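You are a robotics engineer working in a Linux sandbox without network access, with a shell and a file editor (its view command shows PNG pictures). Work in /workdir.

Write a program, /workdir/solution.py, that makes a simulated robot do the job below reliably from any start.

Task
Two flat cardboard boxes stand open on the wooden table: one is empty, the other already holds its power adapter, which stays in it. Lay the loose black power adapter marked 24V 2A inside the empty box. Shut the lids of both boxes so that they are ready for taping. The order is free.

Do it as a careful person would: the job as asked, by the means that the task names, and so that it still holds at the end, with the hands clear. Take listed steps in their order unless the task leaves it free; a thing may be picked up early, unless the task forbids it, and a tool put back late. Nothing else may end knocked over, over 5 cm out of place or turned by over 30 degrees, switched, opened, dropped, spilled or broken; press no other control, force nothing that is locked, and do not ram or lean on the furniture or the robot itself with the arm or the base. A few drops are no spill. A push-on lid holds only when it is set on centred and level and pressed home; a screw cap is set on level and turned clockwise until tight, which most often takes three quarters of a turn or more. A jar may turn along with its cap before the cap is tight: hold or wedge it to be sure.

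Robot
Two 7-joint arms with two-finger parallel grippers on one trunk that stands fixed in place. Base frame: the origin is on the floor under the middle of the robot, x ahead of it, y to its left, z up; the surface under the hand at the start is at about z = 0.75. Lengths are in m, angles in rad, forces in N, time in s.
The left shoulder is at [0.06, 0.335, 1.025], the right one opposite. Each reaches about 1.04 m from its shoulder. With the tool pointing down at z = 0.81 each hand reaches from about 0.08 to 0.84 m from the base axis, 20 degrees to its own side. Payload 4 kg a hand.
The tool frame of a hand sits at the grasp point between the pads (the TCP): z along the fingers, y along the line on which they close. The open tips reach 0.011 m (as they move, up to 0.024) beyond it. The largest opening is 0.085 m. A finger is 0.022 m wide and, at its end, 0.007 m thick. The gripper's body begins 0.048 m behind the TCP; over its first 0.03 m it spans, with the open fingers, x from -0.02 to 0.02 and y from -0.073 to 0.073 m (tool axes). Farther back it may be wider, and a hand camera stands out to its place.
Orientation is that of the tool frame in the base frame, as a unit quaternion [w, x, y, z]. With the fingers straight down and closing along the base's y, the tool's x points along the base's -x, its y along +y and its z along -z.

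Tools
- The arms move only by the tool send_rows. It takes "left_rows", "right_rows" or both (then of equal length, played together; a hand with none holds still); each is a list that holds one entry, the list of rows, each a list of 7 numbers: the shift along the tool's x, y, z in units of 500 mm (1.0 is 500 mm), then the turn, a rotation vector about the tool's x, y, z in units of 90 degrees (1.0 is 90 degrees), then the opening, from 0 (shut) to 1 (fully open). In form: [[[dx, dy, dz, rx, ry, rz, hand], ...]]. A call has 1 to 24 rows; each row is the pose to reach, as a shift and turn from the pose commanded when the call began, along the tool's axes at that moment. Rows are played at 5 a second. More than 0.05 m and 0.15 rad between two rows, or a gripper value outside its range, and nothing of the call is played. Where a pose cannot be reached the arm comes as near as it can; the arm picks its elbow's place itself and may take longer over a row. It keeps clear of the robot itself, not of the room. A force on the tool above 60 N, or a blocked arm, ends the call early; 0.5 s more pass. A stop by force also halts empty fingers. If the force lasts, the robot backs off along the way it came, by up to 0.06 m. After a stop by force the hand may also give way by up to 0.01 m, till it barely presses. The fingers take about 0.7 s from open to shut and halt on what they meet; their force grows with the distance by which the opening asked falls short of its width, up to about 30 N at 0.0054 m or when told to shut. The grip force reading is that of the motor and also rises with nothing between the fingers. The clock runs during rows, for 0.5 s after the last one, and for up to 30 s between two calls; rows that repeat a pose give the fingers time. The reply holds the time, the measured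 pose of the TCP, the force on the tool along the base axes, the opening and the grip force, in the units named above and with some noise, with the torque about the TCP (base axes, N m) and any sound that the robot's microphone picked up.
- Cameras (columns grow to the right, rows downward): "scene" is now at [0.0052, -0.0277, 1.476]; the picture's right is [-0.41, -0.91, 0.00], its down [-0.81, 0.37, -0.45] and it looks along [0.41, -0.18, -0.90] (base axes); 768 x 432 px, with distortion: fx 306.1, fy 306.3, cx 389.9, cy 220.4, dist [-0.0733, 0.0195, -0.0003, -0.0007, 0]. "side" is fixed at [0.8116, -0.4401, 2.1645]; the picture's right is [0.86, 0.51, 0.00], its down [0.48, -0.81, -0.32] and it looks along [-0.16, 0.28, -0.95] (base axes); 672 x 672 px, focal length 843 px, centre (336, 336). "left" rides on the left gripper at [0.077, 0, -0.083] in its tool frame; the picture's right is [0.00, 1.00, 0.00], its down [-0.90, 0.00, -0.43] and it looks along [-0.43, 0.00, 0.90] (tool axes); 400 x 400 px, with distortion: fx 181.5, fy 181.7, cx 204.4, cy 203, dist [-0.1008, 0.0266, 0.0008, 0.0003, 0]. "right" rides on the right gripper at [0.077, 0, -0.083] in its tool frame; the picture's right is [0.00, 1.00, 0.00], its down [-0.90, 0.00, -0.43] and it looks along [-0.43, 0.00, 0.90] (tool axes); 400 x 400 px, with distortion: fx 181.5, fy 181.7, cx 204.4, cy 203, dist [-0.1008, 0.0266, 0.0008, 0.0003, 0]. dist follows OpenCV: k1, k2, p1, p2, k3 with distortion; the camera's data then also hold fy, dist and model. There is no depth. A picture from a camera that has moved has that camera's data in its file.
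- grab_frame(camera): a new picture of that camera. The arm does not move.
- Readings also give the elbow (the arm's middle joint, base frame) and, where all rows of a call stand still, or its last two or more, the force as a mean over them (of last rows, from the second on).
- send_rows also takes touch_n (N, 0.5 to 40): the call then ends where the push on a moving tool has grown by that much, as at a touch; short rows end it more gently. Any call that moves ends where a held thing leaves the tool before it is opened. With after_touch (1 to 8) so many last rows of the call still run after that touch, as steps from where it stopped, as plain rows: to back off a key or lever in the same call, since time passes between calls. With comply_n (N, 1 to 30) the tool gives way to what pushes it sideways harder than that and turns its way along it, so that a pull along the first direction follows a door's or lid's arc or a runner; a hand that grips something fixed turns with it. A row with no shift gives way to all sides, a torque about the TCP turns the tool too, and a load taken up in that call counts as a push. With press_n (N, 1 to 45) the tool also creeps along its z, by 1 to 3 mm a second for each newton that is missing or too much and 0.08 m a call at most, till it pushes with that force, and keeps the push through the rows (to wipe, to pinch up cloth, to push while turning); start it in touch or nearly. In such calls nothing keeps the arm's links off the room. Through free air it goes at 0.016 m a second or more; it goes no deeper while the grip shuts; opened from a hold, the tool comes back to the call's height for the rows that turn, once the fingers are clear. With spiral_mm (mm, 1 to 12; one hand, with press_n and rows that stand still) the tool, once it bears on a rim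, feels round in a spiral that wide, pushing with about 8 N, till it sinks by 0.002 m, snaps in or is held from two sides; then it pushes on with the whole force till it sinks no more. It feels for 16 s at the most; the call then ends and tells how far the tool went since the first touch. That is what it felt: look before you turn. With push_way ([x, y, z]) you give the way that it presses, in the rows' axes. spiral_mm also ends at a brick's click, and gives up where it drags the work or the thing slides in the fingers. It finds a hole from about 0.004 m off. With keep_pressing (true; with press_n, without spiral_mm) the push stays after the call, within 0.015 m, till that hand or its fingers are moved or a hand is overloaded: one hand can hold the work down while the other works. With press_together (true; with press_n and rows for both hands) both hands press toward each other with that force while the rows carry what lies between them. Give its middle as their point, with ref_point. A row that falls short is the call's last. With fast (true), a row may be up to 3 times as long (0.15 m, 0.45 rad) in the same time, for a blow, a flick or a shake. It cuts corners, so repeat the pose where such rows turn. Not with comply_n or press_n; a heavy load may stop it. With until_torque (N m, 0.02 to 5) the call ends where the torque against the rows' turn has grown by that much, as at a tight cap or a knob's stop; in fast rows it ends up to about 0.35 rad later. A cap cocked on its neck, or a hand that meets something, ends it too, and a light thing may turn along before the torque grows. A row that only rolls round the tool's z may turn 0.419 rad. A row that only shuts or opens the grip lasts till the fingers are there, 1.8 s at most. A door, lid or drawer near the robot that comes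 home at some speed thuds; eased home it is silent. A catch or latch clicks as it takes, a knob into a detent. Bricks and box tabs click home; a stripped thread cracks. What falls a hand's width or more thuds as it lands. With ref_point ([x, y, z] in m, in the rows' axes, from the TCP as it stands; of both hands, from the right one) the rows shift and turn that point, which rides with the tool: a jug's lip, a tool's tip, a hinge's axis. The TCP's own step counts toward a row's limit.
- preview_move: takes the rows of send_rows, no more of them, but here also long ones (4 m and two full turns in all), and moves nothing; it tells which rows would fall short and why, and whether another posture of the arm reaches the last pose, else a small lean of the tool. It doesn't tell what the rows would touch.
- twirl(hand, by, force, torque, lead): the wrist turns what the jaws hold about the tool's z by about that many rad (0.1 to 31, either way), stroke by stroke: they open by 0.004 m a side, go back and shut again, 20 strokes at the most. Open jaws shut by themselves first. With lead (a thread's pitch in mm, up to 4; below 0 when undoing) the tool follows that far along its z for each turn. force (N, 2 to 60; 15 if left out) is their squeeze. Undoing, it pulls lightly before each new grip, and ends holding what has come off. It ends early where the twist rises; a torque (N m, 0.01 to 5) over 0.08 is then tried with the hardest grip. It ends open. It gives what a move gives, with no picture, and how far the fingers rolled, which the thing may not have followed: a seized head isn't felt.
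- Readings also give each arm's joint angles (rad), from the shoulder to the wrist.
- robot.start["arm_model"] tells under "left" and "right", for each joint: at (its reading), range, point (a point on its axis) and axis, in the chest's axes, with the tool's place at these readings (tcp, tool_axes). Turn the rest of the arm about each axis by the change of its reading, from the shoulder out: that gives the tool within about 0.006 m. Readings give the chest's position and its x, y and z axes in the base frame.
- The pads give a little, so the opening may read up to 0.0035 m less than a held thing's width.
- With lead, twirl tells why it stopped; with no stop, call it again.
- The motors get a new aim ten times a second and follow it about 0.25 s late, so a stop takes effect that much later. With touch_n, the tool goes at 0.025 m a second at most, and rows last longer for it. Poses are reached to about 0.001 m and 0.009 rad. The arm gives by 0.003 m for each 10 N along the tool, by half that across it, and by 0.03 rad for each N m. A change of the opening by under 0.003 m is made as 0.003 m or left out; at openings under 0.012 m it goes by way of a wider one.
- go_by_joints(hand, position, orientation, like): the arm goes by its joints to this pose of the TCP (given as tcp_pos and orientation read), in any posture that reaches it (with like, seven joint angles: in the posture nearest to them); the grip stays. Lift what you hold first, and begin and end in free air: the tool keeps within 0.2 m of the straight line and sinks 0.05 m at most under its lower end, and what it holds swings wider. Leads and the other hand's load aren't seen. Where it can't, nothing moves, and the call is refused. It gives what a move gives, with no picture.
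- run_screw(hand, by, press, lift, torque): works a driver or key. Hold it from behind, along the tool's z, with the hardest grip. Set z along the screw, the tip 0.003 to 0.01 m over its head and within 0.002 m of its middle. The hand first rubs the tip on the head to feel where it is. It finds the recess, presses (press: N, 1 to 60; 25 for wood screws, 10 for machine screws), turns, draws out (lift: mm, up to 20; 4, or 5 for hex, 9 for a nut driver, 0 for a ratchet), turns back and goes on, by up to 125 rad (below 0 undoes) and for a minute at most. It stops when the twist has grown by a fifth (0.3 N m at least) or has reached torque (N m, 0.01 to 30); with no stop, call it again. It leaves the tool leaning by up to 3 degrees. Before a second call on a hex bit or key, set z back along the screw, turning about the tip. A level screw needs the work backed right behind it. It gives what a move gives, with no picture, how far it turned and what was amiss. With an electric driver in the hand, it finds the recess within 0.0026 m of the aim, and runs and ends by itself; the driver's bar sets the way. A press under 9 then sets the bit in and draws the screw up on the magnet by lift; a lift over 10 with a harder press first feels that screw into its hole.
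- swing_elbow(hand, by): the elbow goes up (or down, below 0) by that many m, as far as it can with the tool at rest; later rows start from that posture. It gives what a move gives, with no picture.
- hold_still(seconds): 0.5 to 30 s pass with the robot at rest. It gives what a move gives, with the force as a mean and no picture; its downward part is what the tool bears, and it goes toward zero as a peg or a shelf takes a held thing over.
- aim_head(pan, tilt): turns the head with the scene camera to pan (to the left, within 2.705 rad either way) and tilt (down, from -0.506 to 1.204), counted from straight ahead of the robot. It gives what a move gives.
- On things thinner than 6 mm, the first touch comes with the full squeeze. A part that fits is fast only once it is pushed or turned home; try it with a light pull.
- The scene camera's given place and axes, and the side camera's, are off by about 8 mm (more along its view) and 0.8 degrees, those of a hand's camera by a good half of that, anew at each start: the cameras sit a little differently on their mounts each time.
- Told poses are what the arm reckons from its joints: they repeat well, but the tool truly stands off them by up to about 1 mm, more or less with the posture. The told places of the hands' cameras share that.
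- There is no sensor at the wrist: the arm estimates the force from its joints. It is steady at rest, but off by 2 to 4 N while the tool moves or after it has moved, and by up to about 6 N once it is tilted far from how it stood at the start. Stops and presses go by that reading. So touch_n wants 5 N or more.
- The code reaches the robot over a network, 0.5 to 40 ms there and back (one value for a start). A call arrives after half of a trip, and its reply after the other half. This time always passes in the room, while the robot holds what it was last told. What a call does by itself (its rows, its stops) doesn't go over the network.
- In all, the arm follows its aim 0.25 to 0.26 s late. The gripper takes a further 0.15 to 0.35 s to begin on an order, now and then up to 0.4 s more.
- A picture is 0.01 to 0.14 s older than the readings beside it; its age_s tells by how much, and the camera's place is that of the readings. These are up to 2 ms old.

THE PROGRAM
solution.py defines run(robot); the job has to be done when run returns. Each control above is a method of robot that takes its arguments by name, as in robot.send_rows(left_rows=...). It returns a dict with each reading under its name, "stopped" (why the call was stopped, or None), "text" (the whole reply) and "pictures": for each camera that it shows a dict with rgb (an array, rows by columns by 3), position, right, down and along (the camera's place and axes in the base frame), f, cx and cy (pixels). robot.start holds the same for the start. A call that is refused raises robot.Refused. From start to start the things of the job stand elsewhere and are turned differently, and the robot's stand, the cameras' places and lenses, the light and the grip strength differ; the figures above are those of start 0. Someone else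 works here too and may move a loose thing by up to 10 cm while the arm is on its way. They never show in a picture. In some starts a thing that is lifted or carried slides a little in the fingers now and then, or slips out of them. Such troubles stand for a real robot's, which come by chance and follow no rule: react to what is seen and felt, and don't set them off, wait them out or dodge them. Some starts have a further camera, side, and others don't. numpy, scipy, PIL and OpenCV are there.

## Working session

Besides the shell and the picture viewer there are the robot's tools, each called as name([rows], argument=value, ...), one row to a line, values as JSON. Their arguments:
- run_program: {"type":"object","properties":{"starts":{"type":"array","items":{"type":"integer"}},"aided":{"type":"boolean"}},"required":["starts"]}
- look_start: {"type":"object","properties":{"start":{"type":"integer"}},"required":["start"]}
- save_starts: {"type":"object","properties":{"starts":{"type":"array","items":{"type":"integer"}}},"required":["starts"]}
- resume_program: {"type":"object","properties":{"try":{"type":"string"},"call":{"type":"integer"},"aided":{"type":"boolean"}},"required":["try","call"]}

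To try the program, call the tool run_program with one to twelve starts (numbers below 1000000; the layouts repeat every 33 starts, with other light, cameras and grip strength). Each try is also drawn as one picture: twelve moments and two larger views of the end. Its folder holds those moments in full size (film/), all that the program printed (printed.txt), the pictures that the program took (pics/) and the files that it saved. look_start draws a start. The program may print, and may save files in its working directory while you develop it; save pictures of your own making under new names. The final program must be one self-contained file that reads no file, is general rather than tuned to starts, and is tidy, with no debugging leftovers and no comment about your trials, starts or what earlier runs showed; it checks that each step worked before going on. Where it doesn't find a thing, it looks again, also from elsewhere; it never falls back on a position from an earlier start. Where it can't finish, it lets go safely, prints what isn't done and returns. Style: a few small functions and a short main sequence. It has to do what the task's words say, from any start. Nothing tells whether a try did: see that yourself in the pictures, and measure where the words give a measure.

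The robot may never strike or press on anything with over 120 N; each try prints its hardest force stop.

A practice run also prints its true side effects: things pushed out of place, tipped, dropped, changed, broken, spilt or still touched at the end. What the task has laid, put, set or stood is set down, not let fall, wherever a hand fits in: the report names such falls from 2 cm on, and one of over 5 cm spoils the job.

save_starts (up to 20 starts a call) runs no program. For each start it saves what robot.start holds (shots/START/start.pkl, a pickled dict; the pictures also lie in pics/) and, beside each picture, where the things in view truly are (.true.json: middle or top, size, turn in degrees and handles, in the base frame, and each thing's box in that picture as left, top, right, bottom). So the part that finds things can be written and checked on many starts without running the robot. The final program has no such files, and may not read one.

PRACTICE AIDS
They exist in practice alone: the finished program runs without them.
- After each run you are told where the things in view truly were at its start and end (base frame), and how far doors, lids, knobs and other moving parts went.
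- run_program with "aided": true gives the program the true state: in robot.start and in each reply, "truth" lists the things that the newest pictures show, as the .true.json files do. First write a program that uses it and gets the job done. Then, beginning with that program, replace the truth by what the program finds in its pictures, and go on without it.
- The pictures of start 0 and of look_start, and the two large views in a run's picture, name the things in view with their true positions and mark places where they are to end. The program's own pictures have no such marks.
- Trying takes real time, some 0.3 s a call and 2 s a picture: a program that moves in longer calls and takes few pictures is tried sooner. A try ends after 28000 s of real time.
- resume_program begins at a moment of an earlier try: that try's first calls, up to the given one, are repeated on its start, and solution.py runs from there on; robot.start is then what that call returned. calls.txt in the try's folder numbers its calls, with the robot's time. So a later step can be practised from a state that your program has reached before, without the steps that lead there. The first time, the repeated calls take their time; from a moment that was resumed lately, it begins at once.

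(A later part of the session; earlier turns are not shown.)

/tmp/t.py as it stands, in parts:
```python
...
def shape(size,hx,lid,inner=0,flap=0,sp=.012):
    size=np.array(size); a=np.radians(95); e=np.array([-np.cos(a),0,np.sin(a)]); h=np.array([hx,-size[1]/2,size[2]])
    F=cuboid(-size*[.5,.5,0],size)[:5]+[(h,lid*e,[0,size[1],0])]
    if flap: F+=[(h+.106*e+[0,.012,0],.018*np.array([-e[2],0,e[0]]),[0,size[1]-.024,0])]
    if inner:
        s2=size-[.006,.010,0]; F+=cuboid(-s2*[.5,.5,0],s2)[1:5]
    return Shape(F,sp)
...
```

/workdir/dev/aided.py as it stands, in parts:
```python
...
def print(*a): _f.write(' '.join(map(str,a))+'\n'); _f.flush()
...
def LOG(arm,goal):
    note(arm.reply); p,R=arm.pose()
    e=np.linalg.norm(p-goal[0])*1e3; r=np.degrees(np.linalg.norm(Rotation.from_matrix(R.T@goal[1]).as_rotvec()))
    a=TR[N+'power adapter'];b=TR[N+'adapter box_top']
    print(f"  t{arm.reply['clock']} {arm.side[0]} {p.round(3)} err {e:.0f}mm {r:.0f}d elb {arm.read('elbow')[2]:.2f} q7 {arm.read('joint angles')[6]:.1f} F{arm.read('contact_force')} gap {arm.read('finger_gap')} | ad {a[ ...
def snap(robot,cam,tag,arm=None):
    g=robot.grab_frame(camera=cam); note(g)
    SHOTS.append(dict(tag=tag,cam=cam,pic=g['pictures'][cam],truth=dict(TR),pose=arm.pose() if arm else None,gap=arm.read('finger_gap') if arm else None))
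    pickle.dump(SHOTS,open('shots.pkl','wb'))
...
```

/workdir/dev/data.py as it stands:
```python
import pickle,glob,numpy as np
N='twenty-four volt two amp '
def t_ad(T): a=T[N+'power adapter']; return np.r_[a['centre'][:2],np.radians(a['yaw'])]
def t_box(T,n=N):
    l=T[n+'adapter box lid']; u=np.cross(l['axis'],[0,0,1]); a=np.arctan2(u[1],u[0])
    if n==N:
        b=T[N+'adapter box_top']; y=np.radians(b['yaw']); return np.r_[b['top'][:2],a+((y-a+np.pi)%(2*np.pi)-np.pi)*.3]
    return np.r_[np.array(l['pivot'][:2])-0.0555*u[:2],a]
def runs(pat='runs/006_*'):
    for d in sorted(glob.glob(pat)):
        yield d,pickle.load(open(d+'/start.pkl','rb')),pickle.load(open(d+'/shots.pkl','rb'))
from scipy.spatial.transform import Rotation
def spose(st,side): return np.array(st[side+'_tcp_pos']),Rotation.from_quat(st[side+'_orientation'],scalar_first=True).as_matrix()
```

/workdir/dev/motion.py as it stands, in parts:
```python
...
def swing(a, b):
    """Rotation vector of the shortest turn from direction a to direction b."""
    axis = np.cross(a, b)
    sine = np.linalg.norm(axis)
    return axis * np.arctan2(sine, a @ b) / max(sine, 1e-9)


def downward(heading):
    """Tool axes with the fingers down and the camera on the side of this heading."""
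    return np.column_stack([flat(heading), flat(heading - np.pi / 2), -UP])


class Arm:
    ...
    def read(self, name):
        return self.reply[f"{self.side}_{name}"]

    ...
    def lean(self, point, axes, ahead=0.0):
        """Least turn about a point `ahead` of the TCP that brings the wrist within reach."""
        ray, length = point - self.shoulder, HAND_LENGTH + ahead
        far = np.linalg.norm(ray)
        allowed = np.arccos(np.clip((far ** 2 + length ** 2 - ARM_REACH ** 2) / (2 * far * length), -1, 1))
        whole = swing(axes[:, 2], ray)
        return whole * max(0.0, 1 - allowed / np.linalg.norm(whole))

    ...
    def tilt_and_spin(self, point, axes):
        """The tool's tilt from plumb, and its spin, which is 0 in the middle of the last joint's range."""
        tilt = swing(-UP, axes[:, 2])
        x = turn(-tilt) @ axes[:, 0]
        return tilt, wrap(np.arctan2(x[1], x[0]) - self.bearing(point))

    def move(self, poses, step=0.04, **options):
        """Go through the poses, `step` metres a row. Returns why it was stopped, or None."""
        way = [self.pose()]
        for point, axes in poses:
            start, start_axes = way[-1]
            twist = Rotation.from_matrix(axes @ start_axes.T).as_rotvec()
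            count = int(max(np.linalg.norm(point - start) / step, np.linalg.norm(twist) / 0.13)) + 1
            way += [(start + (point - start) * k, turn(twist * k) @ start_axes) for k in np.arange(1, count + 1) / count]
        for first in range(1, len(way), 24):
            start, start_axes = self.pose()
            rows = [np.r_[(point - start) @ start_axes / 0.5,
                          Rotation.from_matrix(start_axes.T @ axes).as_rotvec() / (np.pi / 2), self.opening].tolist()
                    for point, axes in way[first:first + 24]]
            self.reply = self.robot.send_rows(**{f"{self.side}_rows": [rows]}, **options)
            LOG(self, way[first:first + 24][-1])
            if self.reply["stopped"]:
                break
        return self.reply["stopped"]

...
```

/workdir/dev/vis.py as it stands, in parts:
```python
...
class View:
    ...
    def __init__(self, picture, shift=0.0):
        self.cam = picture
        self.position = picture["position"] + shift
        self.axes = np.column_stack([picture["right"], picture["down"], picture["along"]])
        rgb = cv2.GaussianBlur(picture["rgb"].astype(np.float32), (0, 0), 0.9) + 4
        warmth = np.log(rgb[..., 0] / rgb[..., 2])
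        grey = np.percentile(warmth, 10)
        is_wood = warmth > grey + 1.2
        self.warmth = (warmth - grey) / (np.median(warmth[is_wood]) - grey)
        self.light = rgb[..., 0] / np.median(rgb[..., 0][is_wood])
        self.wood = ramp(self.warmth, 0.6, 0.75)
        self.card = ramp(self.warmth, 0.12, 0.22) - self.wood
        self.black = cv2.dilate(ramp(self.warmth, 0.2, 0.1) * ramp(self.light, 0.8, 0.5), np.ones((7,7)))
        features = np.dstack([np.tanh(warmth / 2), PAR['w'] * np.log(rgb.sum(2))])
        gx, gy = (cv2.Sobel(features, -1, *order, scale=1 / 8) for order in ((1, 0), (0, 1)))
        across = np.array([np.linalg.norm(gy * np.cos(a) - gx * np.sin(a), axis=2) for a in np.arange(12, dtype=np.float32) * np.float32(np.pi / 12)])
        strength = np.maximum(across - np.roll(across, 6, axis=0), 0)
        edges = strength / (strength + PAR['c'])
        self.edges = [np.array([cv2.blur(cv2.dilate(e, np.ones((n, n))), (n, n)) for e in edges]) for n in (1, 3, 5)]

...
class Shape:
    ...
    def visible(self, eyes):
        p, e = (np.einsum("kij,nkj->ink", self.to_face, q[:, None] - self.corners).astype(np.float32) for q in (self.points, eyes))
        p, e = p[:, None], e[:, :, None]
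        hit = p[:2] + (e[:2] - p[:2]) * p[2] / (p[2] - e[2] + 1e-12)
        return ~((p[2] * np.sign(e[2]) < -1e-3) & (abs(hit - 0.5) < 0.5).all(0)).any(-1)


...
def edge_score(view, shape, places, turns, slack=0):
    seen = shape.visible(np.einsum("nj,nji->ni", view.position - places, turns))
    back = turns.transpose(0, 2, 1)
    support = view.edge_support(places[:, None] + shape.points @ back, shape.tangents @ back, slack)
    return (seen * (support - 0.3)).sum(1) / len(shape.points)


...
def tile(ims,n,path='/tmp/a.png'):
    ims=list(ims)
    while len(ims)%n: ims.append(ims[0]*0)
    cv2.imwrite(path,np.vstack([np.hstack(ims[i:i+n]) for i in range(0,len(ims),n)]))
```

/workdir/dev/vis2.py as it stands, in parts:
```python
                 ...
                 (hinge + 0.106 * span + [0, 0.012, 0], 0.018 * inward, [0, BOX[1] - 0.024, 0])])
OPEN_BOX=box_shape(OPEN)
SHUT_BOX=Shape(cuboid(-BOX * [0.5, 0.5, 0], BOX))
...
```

```bash
cd /workdir; python - <<'E'
import sys; sys.path.insert(0,'dev')
from data import *
d,st,S=next(runs())
for k,v in S[0]['truth'].items(): print(k,{a:b for a,b in v.items() if a not in('name','box')})
E
cat > dev/main.py <<'E'
"""Lays the loose adapter in the empty box and shuts the lids of both boxes.

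A place is (x, y, yaw) on the table; a box's yaw points from its middle to its hinge.
A pose is (position, axes) of a tool. Things are found by fitting their shapes to pictures.
"""
import itertools

import cv2
import numpy as np
from scipy.ndimage import map_coordinates
from scipy.spatial.transform import Rotation

UP = np.array([0.0, 0.0, 1.0])
TABLE = 0.75
WORKSPACE = np.array([[0.35, -0.5], [0.95, 0.5]])
TRAVEL_Z = TABLE + 0.23
ADAPTER_SIZE = np.array([0.118, 0.052, 0.031])
BOX_SIZE = np.array([0.114, 0.192, 0.047])
OPEN = 95  # degrees at which an open lid stands

SHOULDERS = {"left": np.array([0.06, 0.335, 1.025]), "right": np.array([0.06, -0.335, 1.025])}
ARM_REACH = 0.72  # shoulder to wrist
HAND_LENGTH = 0.31  # wrist to TCP
FULL_GAP = 0.085
# Lowest and highest corners, in tool axes, of the room taken by fingers, gripper body and camera.
HAND_ROOM = np.array([[[-0.02, -0.055, -0.3], [0.02, 0.055, 0.025]],
                      [[-0.04, -0.075, -0.3], [0.04, 0.075, -0.04]],
                      [[0.0, -0.04, -0.3], [0.11, 0.04, -0.06]]])
# The way into a box past its lid and tuck flap: height over its floor, shift to its front, roll in degrees.
ENTRY = [(0.17, 0.010, 6), (0.11, 0.010, 8), (0.075, 0.010, 11), (0.045, 0.007, 13), (0.025, 0.002, 10), (0.003, 0.002, 6)]
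PITCHES = np.radians([0, 10, -10, 20, 30])


class Unfinished(Exception):
    """A step of the job could not be done."""


# ---------------------------------------------------------------- geometry

def flat(angle):
    return np.array([np.cos(angle), np.sin(angle), 0.0])


def turn(vector):
    return Rotation.from_rotvec(vector).as_matrix()


def wrap(angle, period=2 * np.pi):
    return (angle + period / 2) % period - period / 2


def above(place, height=0.0):
    return np.r_[place[:2], TABLE + height]


def distance(a, b):
    return np.linalg.norm(a[..., :2] - b[:2], axis=-1)


def frames(places):
    """Origins and axes of things standing at these places."""
    places = np.atleast_2d(places)
    return places * [1, 1, 0] + TABLE * UP, turn(places[:, 2:] * UP)


def placed(points, origins, axes):
    return origins[:, None] + points @ axes.transpose(0, 2, 1)


def swing(a, b):
    """Rotation vector of the shortest turn from direction a to direction b."""
    axis = np.cross(a, b)
    sine = np.linalg.norm(axis)
    return axis * np.arctan2(sine, a @ b) / max(sine, 1e-9)


def downward(heading):
    """Tool axes with the fingers down and the camera on the side of this heading."""
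    return np.column_stack([flat(heading), flat(heading - np.pi / 2), -UP])


def subdivide(poses, step):
    way = []
    for (start, start_axes), (end, end_axes) in zip(poses, poses[1:]):
        twist = Rotation.from_matrix(end_axes @ start_axes.T).as_rotvec()
        count = int(max(np.linalg.norm(end - start) / step, np.linalg.norm(twist) / 0.13)) + 1
        way += [(start + (end - start) * k, turn(twist * k) @ start_axes) for k in np.arange(1, count + 1) / count]
    return way


# ---------------------------------------------------------------- seeing

class Shape:
    """Rectangles (corner, side, side) of one material, with points on their edges and just inside them."""

    def __init__(self, faces, material, spacing, least_match=0.0):
        self.material, self.least_match = material, least_match
        faces = np.array(faces, float)
        self.corners = faces[:, 0]
        normals = np.cross(faces[:, 1], faces[:, 2])
        normals /= np.linalg.norm(normals, axis=1)[:, None]
        self.to_face = np.linalg.inv(np.stack([faces[:, 1], faces[:, 2], normals], axis=2))
        edges, skin = [], []
        for corner, *sides in faces:
            for a, b in (sides, sides[::-1]):
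                count = int(np.linalg.norm(a) / spacing) + 1
                inset = 0.006 / np.linalg.norm(b)
                for k in (np.arange(count) + 0.5) / count:
                    edges += [np.r_[corner + k * a + j * b, a / np.linalg.norm(a)] for j in (0, 1)]
                    skin += [corner + k * a + j * b for j in (inset, 1 - inset)]
        edges = np.unique(np.round(edges, 5), axis=0)
        self.points, self.tangents, self.skin = edges[:, :3], edges[:, 3:], np.array(skin)

    def visible(self, eyes):
        """For each eye, which edge points no face of the shape hides."""
        point, eye = (np.einsum("kij,nkj->ink", self.to_face, q[:, None] - self.corners).astype(np.float32)
                      for q in (self.points, eyes))
        point, eye = point[:, None], eye[:, :, None]
        hit = point[:2] + (eye[:2] - point[:2]) * point[2] / (point[2] - eye[2] + 1e-12)
        return ~((point[2] * np.sign(eye[2]) < -1e-3) & (abs(hit - 0.5) < 0.5).all(0)).any(-1)


def cuboid(size, foot=(0, 0, 0)):
    """The six faces, the top one last, of a cuboid with the middle of its underside at `foot`."""
    x, y, z = np.diag(size)
    low = foot - (x + y) / 2
    return [(low, x, y), (low, x, z), (low + y, x, z), (low, y, z), (low + x, y, z), (low + z, x, y)]


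def box_shape(lid_degrees):
    hinge = BOX_SIZE * [0.5, -0.5, 1]
    span, along, inward = np.diag([-1, 1, -1]) @ turn([0, np.radians(lid_degrees), 0]).T
    lid = (hinge, BOX_SIZE[0] * span, BOX_SIZE[1] * along)
    flap = (hinge + 0.106 * span + 0.012 * along, 0.018 * inward, (BOX_SIZE[1] - 0.024) * along)
    return Shape(cuboid(BOX_SIZE)[:5] + [lid, flap], "card", 0.02, 0.35)


BOXES = {degrees: box_shape(degrees) for degrees in (0, 20, 40, 60, 80, OPEN, 110, 130)}
ADAPTER = Shape(cuboid(ADAPTER_SIZE), "black", 0.015, 0.55)
OPEN_PADS = Shape([face for y in (0.04575, -0.04575) for face in cuboid([0.022, 0.0065, 0.035], (0, y, -0.0265))],
                  "black", 0.003)


def ramp(value, low, high):
    return np.clip((value - low) / (high - low), 0, 1)


def climb(score, start, steps):
    """Refines three numbers from coarse to fine; gives the best score and the numbers."""
    around = np.array(list(itertools.product((0, -1, 1), repeat=3))) * steps
    for slack, scale in ((2, 1), (2, 1), (1, 0.5), (1, 0.5), (0, 0.25), (0, 0.25), (0, 0.12), (0, 0.12), (0, 0.06)):
        tries = start + around * scale
        values = score(tries, slack)
        start = tries[values.argmax()]
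    return values.max(), start


class View:
    """A picture with its camera's data, maps of its materials and maps of its edges by direction."""

    def __init__(self, picture):
        self.camera = picture
        self.position = np.array(picture["position"])
        self.axes = np.column_stack([picture["right"], picture["down"], picture["along"]])
        rgb = cv2.GaussianBlur(picture["rgb"].astype(np.float32), (0, 0), 0.9) + 4
        redness = np.log(rgb[..., 0] / rgb[..., 2])
        warmth = redness - np.percentile(redness, 10)
        light = rgb[..., 0] / np.percentile(rgb[..., 0], 70)
        wood = ramp(warmth, 1.0, 1.2)
        black = cv2.dilate(ramp(warmth, 0.32, 0.16) * ramp(light, 0.8, 0.5), np.ones((7, 7)))
        card_or_hidden = np.maximum(ramp(warmth, 0.2, 0.35) - wood, 0.6 * black)
        self.materials = {"wood": wood, "black": black, "card": card_or_hidden}
        features = np.dstack([np.tanh(redness / 2), 0.15 * np.log(rgb.sum(2))])
        gx, gy = (cv2.Sobel(features, -1, *order, scale=1 / 8) for order in ((1, 0), (0, 1)))
        angles = np.linspace(0, np.pi, 12, endpoint=False, dtype=np.float32)
        across = np.array([np.linalg.norm(gy * np.cos(a) - gx * np.sin(a), axis=2) for a in angles])
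        strength = np.maximum(across - np.roll(across, 6, axis=0), 0)
        self.edges = [np.array([cv2.blur(cv2.dilate(s / (s + 0.02), np.ones((n, n))), (n, n)) for s in strength])
                      for n in (1, 3, 5)]

    def project(self, points):
        local = (points - self.position) @ self.axes
        depth = np.maximum(local[..., 2], 0.01)
        x, y = local[..., 0] / depth, local[..., 1] / depth
        k1, k2, p1, p2, k3 = self.camera["dist"]
        r2 = x * x + y * y
        gain = 1 + r2 * (k1 + r2 * (k2 + r2 * k3))
        return (self.camera["cy"] + self.camera["fy"] * (y * gain + p1 * (r2 + 2 * y * y) + 2 * p2 * x * y),
                self.camera["cx"] + self.camera["f"] * (x * gain + p2 * (r2 + 2 * x * x) + 2 * p1 * x * y))

    def cover(self, material, points, places):
        """For each place, the share of a thing's points that fall on this material."""
        return map_coordinates(self.materials[material], self.project(placed(points, *frames(places))), order=1).mean(1)

    def edge_match(self, shape, origins, axes, slack):
        seen = shape.visible(np.einsum("nj,nji->ni", self.position - origins, axes))
        row, column = self.project(placed(shape.points, origins, axes))
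        next_row, next_column = self.project(placed(shape.points + 0.002 * shape.tangents, origins, axes))
        direction = np.round(np.arctan2(next_row - row, next_column - column) * 12 / np.pi) % 12
        support = map_coordinates(self.edges[slack], (direction, row, column), order=1, cval=0.3)
        return (seen * support).sum(1) / seen.sum(1)

    def fits(self, shape, centre, radius, count):
        """Up to `count` pairs of match and place for the shape within `radius` of `centre`, best first."""
        def match(places, slack):
            return self.edge_match(shape, *frames(places), slack) + self.cover(shape.material, shape.skin, places) - 1

        step = min(0.012, 0.03 * (self.position[2] - TABLE))
        span = step * np.arange(-int(radius / step), int(radius / step) + 1)
        places = np.array(list(itertools.product(centre[0] + span, centre[1] + span, [0])))
        places = places[(distance(places, centre) <= radius) & (self.cover(shape.material, shape.skin[::7], places) > 0.25)]
        if len(places):
            places = (places[:, None] + np.radians(np.arange(0, 360, 10))[:, None] * UP).reshape(-1, 3)
            places = places[self.cover(shape.material, shape.skin[::7], places) > 0.7]
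        values = np.array([v for i in range(0, len(places), 1000) for v in match(places[i:i + 1000], 2)])
        found = []
        while len(places) and len(found) < count:
            seed = places[values.argmax()]
            found.append(climb(match, seed, [step / 2, step / 2, 0.06]))
            unlike = (distance(places, seed) > 0.03) | (abs(wrap(places[:, 2] - seed[2])) > 0.4)
            places, values = places[unlike], values[unlike]
        return sorted(found, key=lambda fit: -fit[0])

    def find(self, shape, centre, radius):
        """The shape's place near `centre`, or None if it isn't there."""
        return next((place for match, place in self.fits(shape, centre, radius, 5) if match > shape.least_match), None)

    def mount_error(self, point, axes):
        """How far, in tool axes, a hand's camera sits off its told place, judged by the open fingertips."""
        def match(errors, slack):
            return self.edge_match(OPEN_PADS, point - errors @ axes.T, np.tile(axes, (len(errors), 1, 1)), slack)

        grid = np.array(list(itertools.product(np.linspace(-0.015, 0.015, 13), repeat=3)))
        return climb(match, grid[match(grid, 2).argmax()], 0.002)[1]


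# ---------------------------------------------------------------- moving

class Arm:
    def __init__(self, robot, side):
        self.robot, self.side, self.shoulder = robot, side, SHOULDERS[side]
        self.reply, self.gap, self.parked, self.clicked = robot.start, FULL_GAP, False, False
        self.mount_errors = [View(robot.start["pictures"][side]).mount_error(*self.pose())]

    def read(self, name):
        return self.reply[f"{self.side}_{name}"]

    def pose(self):
        return np.array(self.read("tcp_pos")), Rotation.from_quat(np.roll(self.read("orientation"), -1)).as_matrix()

    def holds_adapter(self):
        return self.gap == 0 and abs(self.read("finger_gap") - ADAPTER_SIZE[1]) < 0.005

    def bearing(self, point):
        return np.arctan2(point[1] - self.shoulder[1], point[0] - self.shoulder[0])

    def lean(self, point, axes, ahead=0.0):
        """Least turn about a point `ahead` of the TCP that brings the wrist within reach."""
        ray, length = point - self.shoulder, HAND_LENGTH + ahead
        far = np.linalg.norm(ray)
        allowed = np.arccos(np.clip((far ** 2 + length ** 2 - ARM_REACH ** 2) / (2 * far * length), -1, 1))
        whole = swing(axes[:, 2], ray)
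        return whole * max(0.0, 1 - allowed / np.linalg.norm(whole))

    def reachable(self, point, axes, ahead=0.0):
        axes = turn(self.lean(point, axes, ahead)) @ axes
        return point - ahead * axes[:, 2], axes

    def tilt_and_spin(self, point, axes):
        """The tool's tilt from plumb, and its spin, which is 0 in the middle of the last joint's range."""
        tilt = swing(-UP, axes[:, 2])
        x = turn(-tilt) @ axes[:, 0]
        return tilt, wrap(np.arctan2(x[1], x[0]) - self.bearing(point))

    def awkwardness(self, point, axes, obstacles):
        """How much a pose overtaxes the reach, winds the wrist and crowds the obstacle points."""
        spin = abs(self.tilt_and_spin(point, axes)[1])
        local = ((obstacles - point) @ axes)[:, None]
        crowding = np.minimum(local - HAND_ROOM[:, 0], HAND_ROOM[:, 1] - local).min(2).max(initial=0)
        return np.linalg.norm(self.lean(point, axes)) + max(0.001 * spin, spin - 2.6) + 20 * crowding

    def move(self, poses, step=0.04, **options):
        """Goes through the poses, `step` metres a row; tells whether it got to the last one."""
        while poses:
            start, start_axes = self.pose()
            way = subdivide([(start, start_axes)] + poses, step)
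            way, poses = way[:24], way[24:]
            rows = [np.r_[(point - start) @ start_axes / 0.5, Rotation.from_matrix(start_axes.T @ axes).as_rotvec() / (np.pi / 2),
                          self.gap / FULL_GAP].tolist() for point, axes in way]
            self.reply = self.robot.send_rows(**{f"{self.side}_rows": [rows]}, **options)
            self.parked = False
            self.clicked |= "click" in str(self.reply.get("heard"))
            if self.reply["stopped"] or np.linalg.norm(self.pose()[0] - way[-1][0]) > 0.02:
                return False
        return True

    def feel(self, poses, force=8):
        """Moves slowly and stops at a touch."""
        return self.move(poses, 0.005, touch_n=force)

    def travel(self, goal, axes):
        """Rises over all that is on the table, crosses without overwinding the wrist and sinks to the goal."""
        start, start_axes = self.pose()
        tilt, spin = self.tilt_and_spin(start, start_axes)
        joint = self.read("joint angles")[6] * (1 if self.side == "right" else -1)
        first = np.r_[start[:2], max(start[2], TRAVEL_Z), tilt, joint + wrap(spin - joint)]
        last = np.hstack([goal[:2], max(goal[2], TRAVEL_Z), *self.tilt_and_spin(goal, axes)])
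        count = int(max(distance(first, last) / 0.035, 2 * abs(last[6] - first[6]))) + 3
        way = [self.reachable(s[:3], turn(s[3:6]) @ downward(self.bearing(s) + s[6])) for s in np.linspace(first, last, count)]
        return self.move(way + way[-1:]) and (goal[2] >= TRAVEL_Z or self.feel([(goal, axes)], 10))

    def grip(self, gap):
        self.gap = gap
        self.move([self.pose()] * 5)

    def park(self):
        if not self.parked:
            point = self.shoulder * [1, 1.15, 1] + [0.28, 0, 0.12]
            self.parked = self.travel(point, downward(self.bearing(point)))

    def view(self):
        view = View(self.robot.grab_frame(camera=self.side)["pictures"][self.side])
        if self.read("finger_gap") > FULL_GAP - 0.001:
            self.mount_errors.append(view.mount_error(*self.pose()))
        view.position += self.pose()[1] @ np.median(self.mount_errors, axis=0)
        return view

    def look_at(self, spot, heading):
        self.travel(*self.reachable(above(spot, 0.05) - 0.03 * flat(heading), downward(heading), 0.22))
        return self.view()


class Body:
    """The head and both arms, of which one works while the other is parked."""

    def __init__(self, robot):
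        self.robot = robot
        self.arms = [Arm(robot, side) for side in SHOULDERS]

    def park(self, but=None):
        for arm in self.arms:
            if arm is not but:
                arm.park()

    def survey(self, pan=0.0):
        self.park()
        self.robot.aim_head(pan=pan, tilt=0.85)
        return View(self.robot.grab_frame(camera="scene")["pictures"]["scene"])

    def look_at(self, spot):
        """Looks down on the spot with the handiest arm; gives the arm and its view."""
        spot = np.clip(spot[:2], *WORKSPACE)
        arm = min(self.arms, key=lambda arm: max(distance(spot, arm.shoulder), 0.65) + 0.01 * arm.parked)
        self.park(but=arm)
        arm.gap = FULL_GAP
        return arm, arm.look_at(spot, arm.bearing(spot))

    def spots_to_search(self, shape):
        """Where the head sees something like the shape, then spots all over the table."""
        for pan in (0.0, -0.4, 0.4):
            places = [place for _, place in self.survey(pan).fits(shape, WORKSPACE.mean(0), 0.65, 20)]
            yield from [p for i, p in enumerate(places) if all(distance(p, q) > 0.08 for q in places[:i])][:4]
        yield from np.array(list(itertools.product((0.45, 0.65, 0.85), (-0.4, -0.2, 0.0, 0.2, 0.4))))


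# ---------------------------------------------------------------- finding the things

def lies_in(adapter, box):
    """Whether the whole adapter is within the box's walls."""
    local = (placed(ADAPTER.points, *frames(adapter))[0] - above(box)) @ turn(box[2] * UP)
    return bool((abs(local[:, :2]) < BOX_SIZE[:2] / 2 + 0.004).all())


def find_boxes(body):
    """The places of the empty and of the full open box."""
    boxes = {}
    for spot in body.spots_to_search(BOXES[OPEN]):
        if all(distance(spot, box) > 0.08 for box in boxes.values()):
            view = body.look_at(spot)[1]
            box = view.find(BOXES[OPEN], spot, 0.14)
            if box is not None and distance(box, spot) > 0.04:
                view = body.look_at(box)[1]
                box = view.find(BOXES[OPEN], box, 0.12)
            if box is not None:
                boxes.setdefault("empty" if view.find(ADAPTER, box, 0.05) is None else "full", box)
        if len(boxes) == 2:
            return boxes["empty"], boxes["full"]
    raise Unfinished("an empty and a full open box were not both found")


def find_box_again(view, box):
    """The present place and lid angle of a box that stood at `box`, or None."""
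    place = view.find(BOXES[OPEN], box, 0.12)
    fits = [(match, degrees, fit) for degrees, shape in BOXES.items()
            for match, fit in view.fits(shape, box if place is None else place, 0.03, 2) if match > shape.least_match]
    if not fits:
        return None
    _, degrees, place = max(fits, key=lambda fit: fit[0])
    if degrees < 30:
        place[2] = box[2] + wrap(place[2] - box[2], np.pi)
    return place, degrees


def inspect_box(body, box):
    """Looks at a box, if need be from several sides; gives the arm used, the box's place and its lid's angle."""
    for shift in ((0, 0), (-0.07, 0), (0, 0.07), (0, -0.07)):
        arm, view = body.look_at(box[:2] + shift)
        found = find_box_again(view, box)
        if found:
            return arm, *found
    raise Unfinished("a box is no longer to be seen")


def find_adapter(body, full_box, last_seen):
    """The place of the adapter that doesn't belong to the full box."""
    for spot in itertools.chain(last_seen, body.spots_to_search(ADAPTER)):
        if distance(spot, full_box) > 0.06:
            for match, place in body.look_at(spot)[1].fits(ADAPTER, spot, 0.2, 8):
                if match > ADAPTER.least_match and distance(place, full_box) > 0.06:
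                    return place
    raise Unfinished("the loose adapter was not found")


# ---------------------------------------------------------------- packing

def grasp_pose(place, pitch):
    """Tool pose that holds an adapter lying at the place, pitched about the jaws' line."""
    axes = downward(place[2]) @ turn([0, pitch, 0])
    return above(place, 0.011 + 0.012 * abs(pitch)) - 0.021 * axes[:, 2] + flat(place[2]) * 0.008 * np.tan(pitch), axes


def entry_poses(box, side, pitch):
    """Tool poses that bring a held adapter down to the box's floor, turned by `side` from the box's yaw."""
    point, axes = grasp_pose(box + side * UP, pitch)
    poses = []
    for lift, shift, roll in ENTRY:
        rolled = turn(np.radians(roll) * flat(box[2] - np.pi / 2))
        poses.append((above(box, 0.003 + lift) - shift * flat(box[2]) + rolled @ (point - above(box)), rolled @ axes))
    return poses


def lid_points(boxes):
    lid = BOXES[OPEN].points[BOXES[OPEN].points[:, 2] > BOX_SIZE[2]]
    return np.reshape([placed(lid, *frames(box)) for box in boxes], (-1, 3))


def plan_pick(arm, pitch, adapter, boxes):
    """The cost and the turn from the adapter's yaw of the better of its two grasps."""
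    return min((arm.awkwardness(*grasp_pose(adapter + flip * UP, pitch), lid_points(boxes)) + 0.05 * abs(pitch), flip)
               for flip in (0, np.pi))


def plan_entry(arm, pitch, box, full_box):
    """The cost and the turn from the box's yaw of the better of the two ways to lay the adapter in."""
    return min((max(arm.awkwardness(*pose, lid_points([full_box])) for pose in entry_poses(box, side, pitch)[3:]), side)
               for side in (np.pi / 2, -np.pi / 2))


def choose_hold(body, adapter, box, full_box):
    """The arm and pitch to pick with, and whether that hold also serves to lay the adapter in the box."""
    holds = list(itertools.product(body.arms, PITCHES))
    picking = np.array([plan_pick(*hold, adapter, [box, full_box])[0] for hold in holds])
    laying = np.array([plan_entry(*hold, box, full_box)[0] for hold in holds])
    direct = (picking + laying).min() < picking.min() + laying.min() + 0.08
    return *holds[np.argmin(picking + laying if direct else picking)], direct


def free_place(view):
    """A clear place on the table within easy reach of both arms."""
    places = np.array(list(itertools.product(np.linspace(0.36, 0.66, 11), np.linspace(-0.24, 0.24, 17), [0])))
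    patch = np.array(list(itertools.product(np.linspace(-0.1, 0.1, 9), np.linspace(-0.09, 0.09, 9), [0])))
    return places[np.argmax(view.cover("wood", patch, places) - 0.1 * distance(places, places.mean(0)))]


def pick(arm, adapter, pitch):
    """Grips the adapter if it still lies at that place; tells whether it is held."""
    point, axes = grasp_pose(adapter, pitch)
    hover = arm.reachable(point + 0.09 * UP, axes)
    seen = arm.view().find(ADAPTER, adapter, 0.012) if arm.travel(*hover) else None
    if seen is None or abs(wrap(seen[2] - adapter[2], np.pi)) > 0.2:
        return False
    seen[2] = adapter[2] + wrap(seen[2] - adapter[2], np.pi)
    point, axes = grasp_pose(seen, pitch)
    if arm.feel([arm.reachable(point + lift * UP, axes) for lift in (0.04, 0)]):
        if arm.view().cover("black", ADAPTER.skin, seen)[0] > 0.8:
            arm.grip(0)
    if not arm.holds_adapter():
        arm.grip(FULL_GAP)
    return arm.holds_adapter()


def lay_down(arm, way):
    """Feels its way down, lets go only if the adapter has come to rest at the end, and backs out."""
    arm.feel(way[1:])
    height = arm.pose()[0][2]
    if height < way[-1][0][2] + 0.018 and arm.holds_adapter():
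        arm.grip(ADAPTER_SIZE[1] + 0.006)
    arm.move([pose for pose in way[::-1] if pose[0][2] > height], 0.01)


def lay_on_table(arm, place, pitch):
    point, axes = grasp_pose(place, pitch)
    way = [arm.reachable(point + lift * UP, axes) for lift in (0.1, 0)]
    if arm.travel(*way[0]):
        lay_down(arm, way)


def lay_in_box(arm, box, full_box, pitch):
    """Finds the box anew past the held adapter and lays the adapter in; gives the box's place."""
    heading = box[2] + plan_entry(arm, pitch, box, full_box)[1]
    view = arm.look_at(above(box) - 0.08 * flat(box[2]) - 0.03 * flat(heading), heading)
    seen = view.find(BOXES[OPEN], box, 0.12) if arm.holds_adapter() else None
    if seen is None:
        return box
    if distance(seen, box) < 0.02:
        way = [arm.reachable(*pose) for pose in entry_poses(seen, plan_entry(arm, pitch, seen, full_box)[1], pitch)]
        if arm.travel(*way[0]):
            lay_down(arm, way)
    return seen


def pack(body, box, full_box):
    """Brings the loose adapter into the box, starting over whenever it is lost; gives the box's place."""
    last_seen = []
    for _ in range(14):
        adapter = find_adapter(body, full_box, last_seen)
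        if last_seen and distance(adapter, box) < 0.15:
            box = inspect_box(body, box)[1]
        if lies_in(adapter, box):
            return box
        arm, pitch, direct = choose_hold(body, adapter, box, full_box)
        adapter[2] += plan_pick(arm, pitch, adapter, [box, full_box])[1]
        rest = adapter if direct else free_place(body.survey())
        body.park(but=arm)
        try:
            pick(arm, adapter, pitch)
            for _ in range(3):
                if direct and arm.holds_adapter():
                    box = lay_in_box(arm, box, full_box, pitch)
        finally:
            if arm.holds_adapter():
                lay_on_table(arm, rest, pitch)
        if arm.holds_adapter():
            break
        last_seen = [arm.pose()[0]]
    raise Unfinished("the adapter could not be laid in the box")


# ---------------------------------------------------------------- shutting

def lid_pose(arm, box, along, degrees, clear=0.012):
    """Pose of the shut fingertips, `clear` behind the outer part of a lid that stands at this angle."""
    out, angle = flat(box[2]), np.radians(degrees)
    hinge = above(box, 0.048) + 0.055 * out + along * np.cross(UP, out)
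    span, normal = UP * np.sin(angle) - out * np.cos(angle), UP * np.cos(angle) + out * np.sin(angle)
    return arm.reachable(hinge + 0.095 * span + clear * normal, downward(arm.bearing(hinge)), 0.012)


def push_lid_home(arm, box, degrees, force, open_boxes):
    """Swings the lid down from behind and presses it; tells whether it was felt level with the rim."""
    degrees = max(degrees, 30) // 10 * 10
    obstacles = lid_points(open_boxes)
    along = min((0, 0.03, -0.03, 0.06, -0.06), key=lambda along: 20 * along ** 2 + max(
        arm.awkwardness(*lid_pose(arm, box, along, degrees, clear), obstacles) for clear in (0.06, 0.03)))
    arm.gap = 0
    if not arm.travel(*lid_pose(arm, box, along, degrees, 0.06)):
        return False
    arc = [lid_pose(arm, box, along, angle) for angle in range(degrees, 9, -10)]
    touched = not arm.feel(arc + [lid_pose(arm, box, along, 0, 0.0)], force)
    point, axes = arm.pose()
    fingertip = point[2] - abs(axes[2]) @ [0.011, 0.007, 0.024]
    arm.move([arm.reachable(point + 0.05 * UP, axes)])
    return touched and abs(fingertip - TABLE - BOX_SIZE[2]) < 0.006


def shut(body, box, open_boxes):
    """Shuts a lid until it is seen shut and has clicked, or has twice been felt level."""
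    arm, box, degrees = inspect_box(body, box)
    felt_level = 0
    for force in (12, 20, 20, 20):
        arm.clicked = False
        felt_level += push_lid_home(arm, box, degrees, force, open_boxes)
        home = arm.clicked or felt_level >= 2
        arm, box, degrees = inspect_box(body, box)
        if home and degrees == 0:
            return
    raise Unfinished("a lid would not stay shut")


def run(robot):
    body = Body(robot)
    to_do = ["lay the adapter in the empty box", "shut that box", "shut the other box"]
    try:
        box, full_box = find_boxes(body)
        box = pack(body, box, full_box)
        to_do.pop(0)
        shut(body, box, [full_box])
        to_do.pop(0)
        shut(body, full_box, [])
        print("Done: the adapter is in its box and both lids are shut.")
    except (Unfinished, robot.Refused) as reason:
        print(f"Not done: {', '.join(to_do)} ({reason}).")
    body.park()
E
cat > dev/debug.py <<'E'


# ---- development logging
import pickle as _pk, time as _tm
_f=open('log.txt','w'); _TR={}; _SH=[]; _N='twenty-four volt two amp '
def _log(*a): _f.write(' '.join(map(str,a))+'\n'); _f.flush()
def _fmt(x):
    if isinstance(x,np.ndarray): return str(x.round(3)) if x.size<8 else '<arr>'
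    if isinstance(x,(list,tuple)): return '('+','.join(map(_fmt,x[:4]))+')'
    if isinstance(x,Arm): return x.side
    if isinstance(x,(Body,View)): return '.'
    if isinstance(x,Shape): return x.material+str([k for k,v in BOXES.items() if v is x])
    return f'{x:.3f}' if isinstance(x,(float,np.floating)) else str(x)
def _trace(f):
    def g(*a,**k):
        _log('>',f.__name__,*map(_fmt,a)); r=f(*a,**k); _log('<',f.__name__,_fmt(r)); return r
    return g
for _n in 'find_boxes inspect_box find_adapter choose_hold free_place pick lay_on_table lay_in_box push_lid_home shut lies_in nudge'.split():
    if _n in globals(): globals()[_n]=_trace(globals()[_n])
_fits=View.fits
def _fits2(self,shape,centre,radius,count):
    r=_fits(self,shape,centre,radius,count); _log('   fit',len(_SH)-1,_fmt(shape),_fmt(r[:2]))
    if _SH and r: _SH[-1]['fits'].append((_fmt(shape),r[0])); _SH[-1]['position']=self.position
    return r
View.fits=_fits2
class _Spy:
    def __init__(s,r): s.r=r; s.start=r.start; s.Refused=r.Refused; s.note(r.start)
    def note(s,rep):
        for t in rep.get('truth') or []: _TR[t['name']+('_top' if 'top' in t else '')]=t
    def __getattr__(s,n): return getattr(s.r,n)
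    def grab_frame(s,camera):
        g=s.r.grab_frame(camera=camera); s.note(g); _SH.append(dict(cam=camera,pic=g['pictures'][camera],truth=dict(_TR),fits=[],reply={k:v for k,v in s.last.items() if k.startswith(camera)})); return g
    def send_rows(s,**k):
        r=s.last=s.r.send_rows(**k); s.note(r); h='left' if 'left_rows' in k else 'right'; t=''
        if _TR:
            try: a=_TR[_N+'power adapter'];b=_TR[_N+'adapter box_top']; t=f"| ad {a['centre']} {a['yaw']} {a['tilt']} box {b['top'][:2]} {b['yaw']} lids {_TR[_N+'adapter box lid']['now']} {_TR['gashed adapter box lid']['now']}"
            except KeyError: pass
        _log(f"  t{r['clock']} {h[0]} {np.round(r[h+'_tcp_pos'],3)} q7 {r[h+'_joint angles'][6]:.1f} F{r[h+'_contact_force']} gap {r[h+'_finger_gap']}",k.get('touch_n',''),t,r.get('heard') or '',('STOP '+r['stopped'][:110]) if r['stopped'] else '')
        return r
_run=run
def run(robot):
    t=_tm.process_time()
    try: _run(_Spy(robot))
    finally: _pk.dump(_SH,open('shots.pkl','wb')); _log('cpu',_tm.process_time()-t)
E
cat > /tmp/s.py <<'E'
import sys,time; sys.path.insert(0,'dev')
from main import *; from data import *
E=[]
for d,st,S in runs():
  off={s:[View(st['pictures'][s]).mount_error(*spose(st,s))] for s in('left','right')}
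  line=[]
  for s in S:
    if s['tag'] not in('box','open t','open g','shut t','shut g','adapter','hover','down','filled'): continue
    v=View(s['pic']); T=s['truth']; off[s['cam']].append(v.mount_error(*s['pose'])); v.position+=s['pose'][1]@np.median(off[s['cam']],0)
    if s['tag']=='down': line.append(f"cov {v.cover('black',ADAPTER.skin,t_ad(T))[0]:.2f}/"+'/'.join(f"{v.cover('black',ADAPTER.skin,t_ad(T)+k*flat(t_ad(T)[2]))[0]:.2f}" for k in(.025,-.025)))
    if s['tag'] in('adapter','hover','down','filled'): continue
    b=t_box(T,'gashed ' if s['tag'][-2:]==' g' else N); r=find_box_again(v,b+.003)
    if r is None: line.append(s['tag']+' NONE'); continue
    e=(r[0]-b)[:2]@turn(b[2]*UP)[:2,:2]*1e3; a=v.find(ADAPTER,r[0],.05)
    line.append(f"{s['tag']} {r[1]} {v.fits(BOXES[r[1]],r[0],.02,2)[0][0]:.2f}({e[0]:.0f},{e[1]:.0f},{np.degrees(wrap(r[0][2]-b[2])):.0f}){'' if a is None else 'A' if lies_in(a,r[0]) else 'a'}")
  print(d[14:],' | '.join(line),[(np.ptp(o,axis=0)*1e3).round(1) for o in off.values()])
E
time python /tmp/s.py
```

```text
twenty-four volt two amp power adapter {'centre': [0.583, -0.389, 0.765], 'size': [0.118, 0.052, 0.031], 'yaw': 65.0, 'tilt': 0, 'foot_top_z': [0.75, 0.781]}
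twenty-four volt two amp adapter box_top {'top': [0.464, -0.025, 0.753], 'size': [0.104, 0.182], 'yaw': -70.0}
twenty-four volt two amp adapter box lid {'centre': [0.485, -0.082, 0.857], 'handles': [[0.487, -0.086, 0.908]], 'moves': 'turns', 'axis': [0.94, 0.35, 0.0], 'pivot': [0.483, -0.077, 0.798], 'now': 95.0, 'shut_open': [0.0, 170.0]}
gashed adapter box lid {'centre': [0.883, 0.085, 0.857], 'handles': [[0.883, 0.08, 0.908]], 'moves': 'turns', 'axis': [1.0, -0.04, 0.0], 'pivot': [0.883, 0.089, 0.798], 'now': 95.0, 'shut_open': [0.0, 170.0]}
packing tape roll {'centre': [0.55, 0.361, 0.81], 'size': [0.12, 0.12, 0.048], 'yaw': -89.0, 'tilt': 90, 'foot_top_z': [0.75, 0.87]}
twenty-four volt two amp adapter box {'centre': [0.464, -0.025, 0.774], 'size': [0.114, 0.192, 0.048], 'yaw': -70.0, 'tilt': 0, 'foot_top_z': [0.75, 0.797]}
free end of the full spare tape roll {'centre': [0.374, 0.789, 0.984], 'moves': 'turns', 'axis': [0.0, 0.0, -1.0], 'pivot': [0.36, 0.79, 0.984], 'now': 0.0, 'shut_open': [-10.0, 178.0]}
0 box 0 0.64(4,-0,0) | cov 0.87/0.63/0.92 | open t 0 0.67(3,-0,0)A | shut t 0 0.68(3,-0,0) | open g 0 0.61(-3,2,-0)A | shut g 0 0.55(2,0,-0) [array([2. , 0.6, 0.6]), array([2.6, 2.5, 0.7])]
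1 box 0 0.61(-2,0,1) | cov 0.91/0.63/0.84 | open t 0 0.64(-3,-0,-0)A | shut t 0 0.66(-0,-0,1) | open g 0 0.65(-3,-1,0)A | shut g 0 0.55(2,-0,-0) [array([1. , 1.5, 0.6]), array([2. , 1.5, 0.6])]
11 box 0 0.61(-2,-3,-0) | cov 0.94/0.57/0.94 | open t 0 0.63(0,-0,0)A | shut t 0 0.66(0,-0,0) | open g 0 0.62(-5,0,1)A | shut g 0 0.58(-0,-0,0) [array([2.4, 1.1, 0.8]), array([2.5, 2.4, 0.4])]
14 box 0 0.60(0,-1,0) | cov 0.98/0.93/0.62 | open t 0 0.61(1,-0,1)A | shut t 0 0.66(0,-1,0) | open g 0 0.66(-4,1,1)A | shut g 0 0.57(-1,1,0) [array([1.6, 1.1, 0.5]), array([0., 0., 0.])]
15 box 0 0.61(-2,1,-0) | cov 0.87/0.59/0.80 | open t 0 0.63(1,1,0)A | shut t 0 0.63(2,-1,0) | open g 0 0.64(-6,-1,0)A | shut g 0 0.54(-2,-1,-0) [array([1.4, 1. , 0.5]), array([1.7, 0.6, 0.5])]
16 box 0 0.65(-0,-0,-0) | cov 0.93/0.82/0.59 | open t 0 0.66(-1,-1,-0)A | shut t 0 0.68(-0,-0,0) | open g 0 0.64(-3,-1,0)A | shut g 0 0.58(1,-1,-0) [array([2. , 1.5, 0.8]), array([0., 0., 0.])]
19 box 0 0.65(-4,-0,0) | cov 0.99/0.98/0.66 | open t 0 0.68(-2,-1,0)A | shut t 0 0.69(-1,0,0) | open g 0 0.64(-5,1,1)A | shut g 0 0.55(0,-1,-0) [array([2. , 2.2, 0.7]), array([0., 0., 0.])]
2 box 0 0.61(-2,0,-1) | cov 0.97/0.67/0.93 | open t 0 0.63(-3,-2,0)A | shut t 0 0.69(-2,-1,-0) | open g 0 0.64(-7,1,0)A | shut g 0 0.55(-1,1,0) [array([1.1, 1.2, 0.8]), array([1.1, 1.5, 0.5])]
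3 box 0 0.62(1,-0,0) | cov 0.92/0.63/0.83 | open t 0 0.63(0,-1,0)A | shut t 0 0.67(-1,-1,0) | open g 0 0.64(-3,3,1)A | shut g 0 0.51(3,1,-0) [array([2. , 1.2, 0.6]), array([2. , 0.7, 0.6])]
5 box 0 0.64(-0,-0,0) | cov 0.89/0.81/0.58 | open t 0 0.67(0,1,0)A | shut t 0 0.65(1,1,0) | open g 0 0.64(-4,2,0)A | shut g 0 0.53(2,1,-0) [array([0.6, 1.1, 0.6]), array([2.2, 0.5, 0.6])]
7 box 0 0.65(0,2,0) | cov 0.98/0.63/0.96 | open t 0 0.63(1,-0,-0)A | shut t 0 0.68(-0,1,-0) | open g 0 0.63(-5,2,-0)A | shut g 0 0.58(1,1,-0) [array([0.4, 2.2, 0.8]), array([1.8, 2. , 0.7])]
8 box 0 0.62(-0,1,1) | cov 1.00/1.00/0.67 | cov 0.99/0.99/0.66 | cov 1.00/1.00/0.67 | open t 0 0.67(-1,-0,1)A | shut t 0 0.65(-0,0,1) | open g 0 0.62(-3,1,0)A | shut g 0 0.55(1,-1,1) [array([1.3, 0.6, 0.7]), array([1.9, 1.2, 0.5])]
real	1m29.613s
user	1m26.718s
sys	0m3.031s
```

```bash
cd /workdir; cat > dev/ed.py <<'E'
class Ed:
    def __init__(s,p='/workdir/dev/main.py'): s.p=p; s.t=open(p).read()
    def rep(s,a,b,n=1):
        assert s.t.count(a)>=1 and (n==0 or s.t.count(a)==n),(a,s.t.count(a)); s.t=s.t.replace(a,b)
    def span(s,a,b,new):
        assert s.t.count(a)==1,(a,s.t.count(a)); i=s.t.index(a); j=s.t.index(b,i+1) if b else len(s.t); s.t=s.t[:i]+new+s.t[j:]
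    def save(s): open(s.p,'w').write(s.t)
E
python - <<'E'
import sys; sys.path.insert(0,'dev')
from ed import Ed
e=Ed()
e.rep("OPEN = 95  # degrees at which an open lid stands\n","LID_ANGLE = np.radians(95)\n")
e.span("def box_shape(","ADAPTER = Shape",'''def open_lid():
    """The faces of a standing lid and of its tuck flap."""
    hinge = BOX_SIZE * [0.5, -0.5, 1]
    span, along, inward = np.diag([-1, 1, -1]) @ turn([0, LID_ANGLE, 0]).T
    return [(hinge, BOX_SIZE[0] * span, BOX_SIZE[1] * along),
            (hinge + 0.106 * span + 0.012 * along, 0.018 * inward, (BOX_SIZE[1] - 0.024) * along)]


OPEN_BOX = Shape(cuboid(BOX_SIZE)[:5] + open_lid(), "card", 0.02, 0.35)
BOX_BODY = Shape(cuboid(BOX_SIZE), "card", 0.01, 0.35)
''')
e.rep('"black", 0.015, 0.55)','"black", 0.015, 0.5)')
e.rep("BOXES[OPEN]","OPEN_BOX",0)
e.span('    def find(self','    def mount_error','''    def find(self, shape, centre, radius):
        """The shape's place near `centre`, or None if it isn't there."""
        return next((place for match, place in self.fits(shape, centre, radius, 5) if match > shape.least_match), None)

    def refine(self, shape, place, radius):
        """Like find, for a shape that looks the same when half turned: its yaw is kept near the old one."""
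        seen = self.find(shape, place, radius)
        return None if seen is None else np.r_[seen[:2], place[2] + wrap(seen[2] - place[2], np.pi)]

''')
e.span("def find_box_again","def find_adapter",'''def find_box_again(view, box):
    """The present place of a box that stood at `box`, or None, and whether its lid stands open."""
    seen_open = view.find(OPEN_BOX, box, 0.12)
    if seen_open is None:
        return view.refine(BOX_BODY, box, 0.05), False
    return view.refine(BOX_BODY, seen_open, 0.0), True


def inspect_box(body, box):
    """Looks at a box, if need be from several sides; gives the arm used, the box's place and whether it is open."""
    for shift in ((0, 0), (-0.07, 0), (0, 0.07), (0, -0.07)):
        arm, view = body.look_at(box[:2] + shift)
        place, stands_open = find_box_again(view, box)
        if place is not None:
            return arm, place, stands_open
    raise Unfinished("a box is no longer to be seen")


''')
e.span("def pick(","def lay_down",'''def pick(arm, adapter, pitch):
    """Comes down on the adapter in two stages, making sure at each that it is still there, and grips it."""
    for lift in (0.09, 0.0):
        point, axes = grasp_pose(adapter, pitch)
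        pose = arm.reachable(point + lift * UP, axes)
        arrived = arm.travel(*pose) if lift else arm.feel([arm.reachable(point + 0.04 * UP, axes), pose])
        seen = arm.view().refine(ADAPTER, adapter, 0.05) if arrived else None
        if seen is None or distance(seen, adapter) > 0.012 or abs(seen[2] - adapter[2]) > 0.2:
            return
        adapter = seen
    arm.grip(0)
    if not arm.holds_adapter():
        arm.grip(FULL_GAP)


''')
e.rep('''    seen = view.find(OPEN_BOX, box, 0.12) if arm.holds_adapter() else None
    if seen is None:
''','''    seen = find_box_again(view, box)[0] if arm.holds_adapter() else None
    if seen is None:
''')
e.span("def push_lid_home","def run",'''def push_lid_home(arm, box, force, open_boxes):
    """Swings the lid down from behind and presses it; tells whether it was felt level with the rim."""
    obstacles = lid_points(open_boxes)
    along = min((0, 0.03, -0.03, 0.06, -0.06), key=lambda along: 40 * along ** 2 + max(
        arm.awkwardness(*lid_pose(arm, box, along, 90, clear), obstacles) for clear in (0.06, 0.03)))
    arm.gap = 0
    if not arm.travel(*lid_pose(arm, box, along, 90, 0.06)):
        return False
    arc = [lid_pose(arm, box, along, degrees) for degrees in range(90, 0, -10)]
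    touched = not arm.feel(arc + [lid_pose(arm, box, along, 0, 0.0)], force)
    point, axes = arm.pose()
    fingertip = point[2] - abs(axes[2]) @ [0.011, 0.007, 0.024]
    arm.move([arm.reachable(point + 0.05 * UP, axes)])
    return touched and abs(fingertip - TABLE - BOX_SIZE[2]) < 0.006


def shut(body, box, open_boxes):
    """Shuts a lid until it is seen down and has clicked, or has twice been felt level."""
    arm, box, _ = inspect_box(body, box)
    felt_level = 0
    for force in (12, 20, 20, 20):
        arm.clicked = False
        felt_level += push_lid_home(arm, box, force, open_boxes)
        home = arm.clicked or felt_level >= 2
        arm, box, stands_open = inspect_box(body, box)
        if home and not stands_open:
            return
    raise Unfinished("a lid would not stay shut")


''')
e.save()
e=Ed('dev/debug.py'); e.rep("return x.material+str([k for k,v in BOXES.items() if v is x])","return [k for k,v in globals().items() if v is x][0]"); e.save()
E
cat dev/main.py dev/debug.py > solution.py; python -c "import solution"; rm -f log.txt
```

```text
(no output)
```

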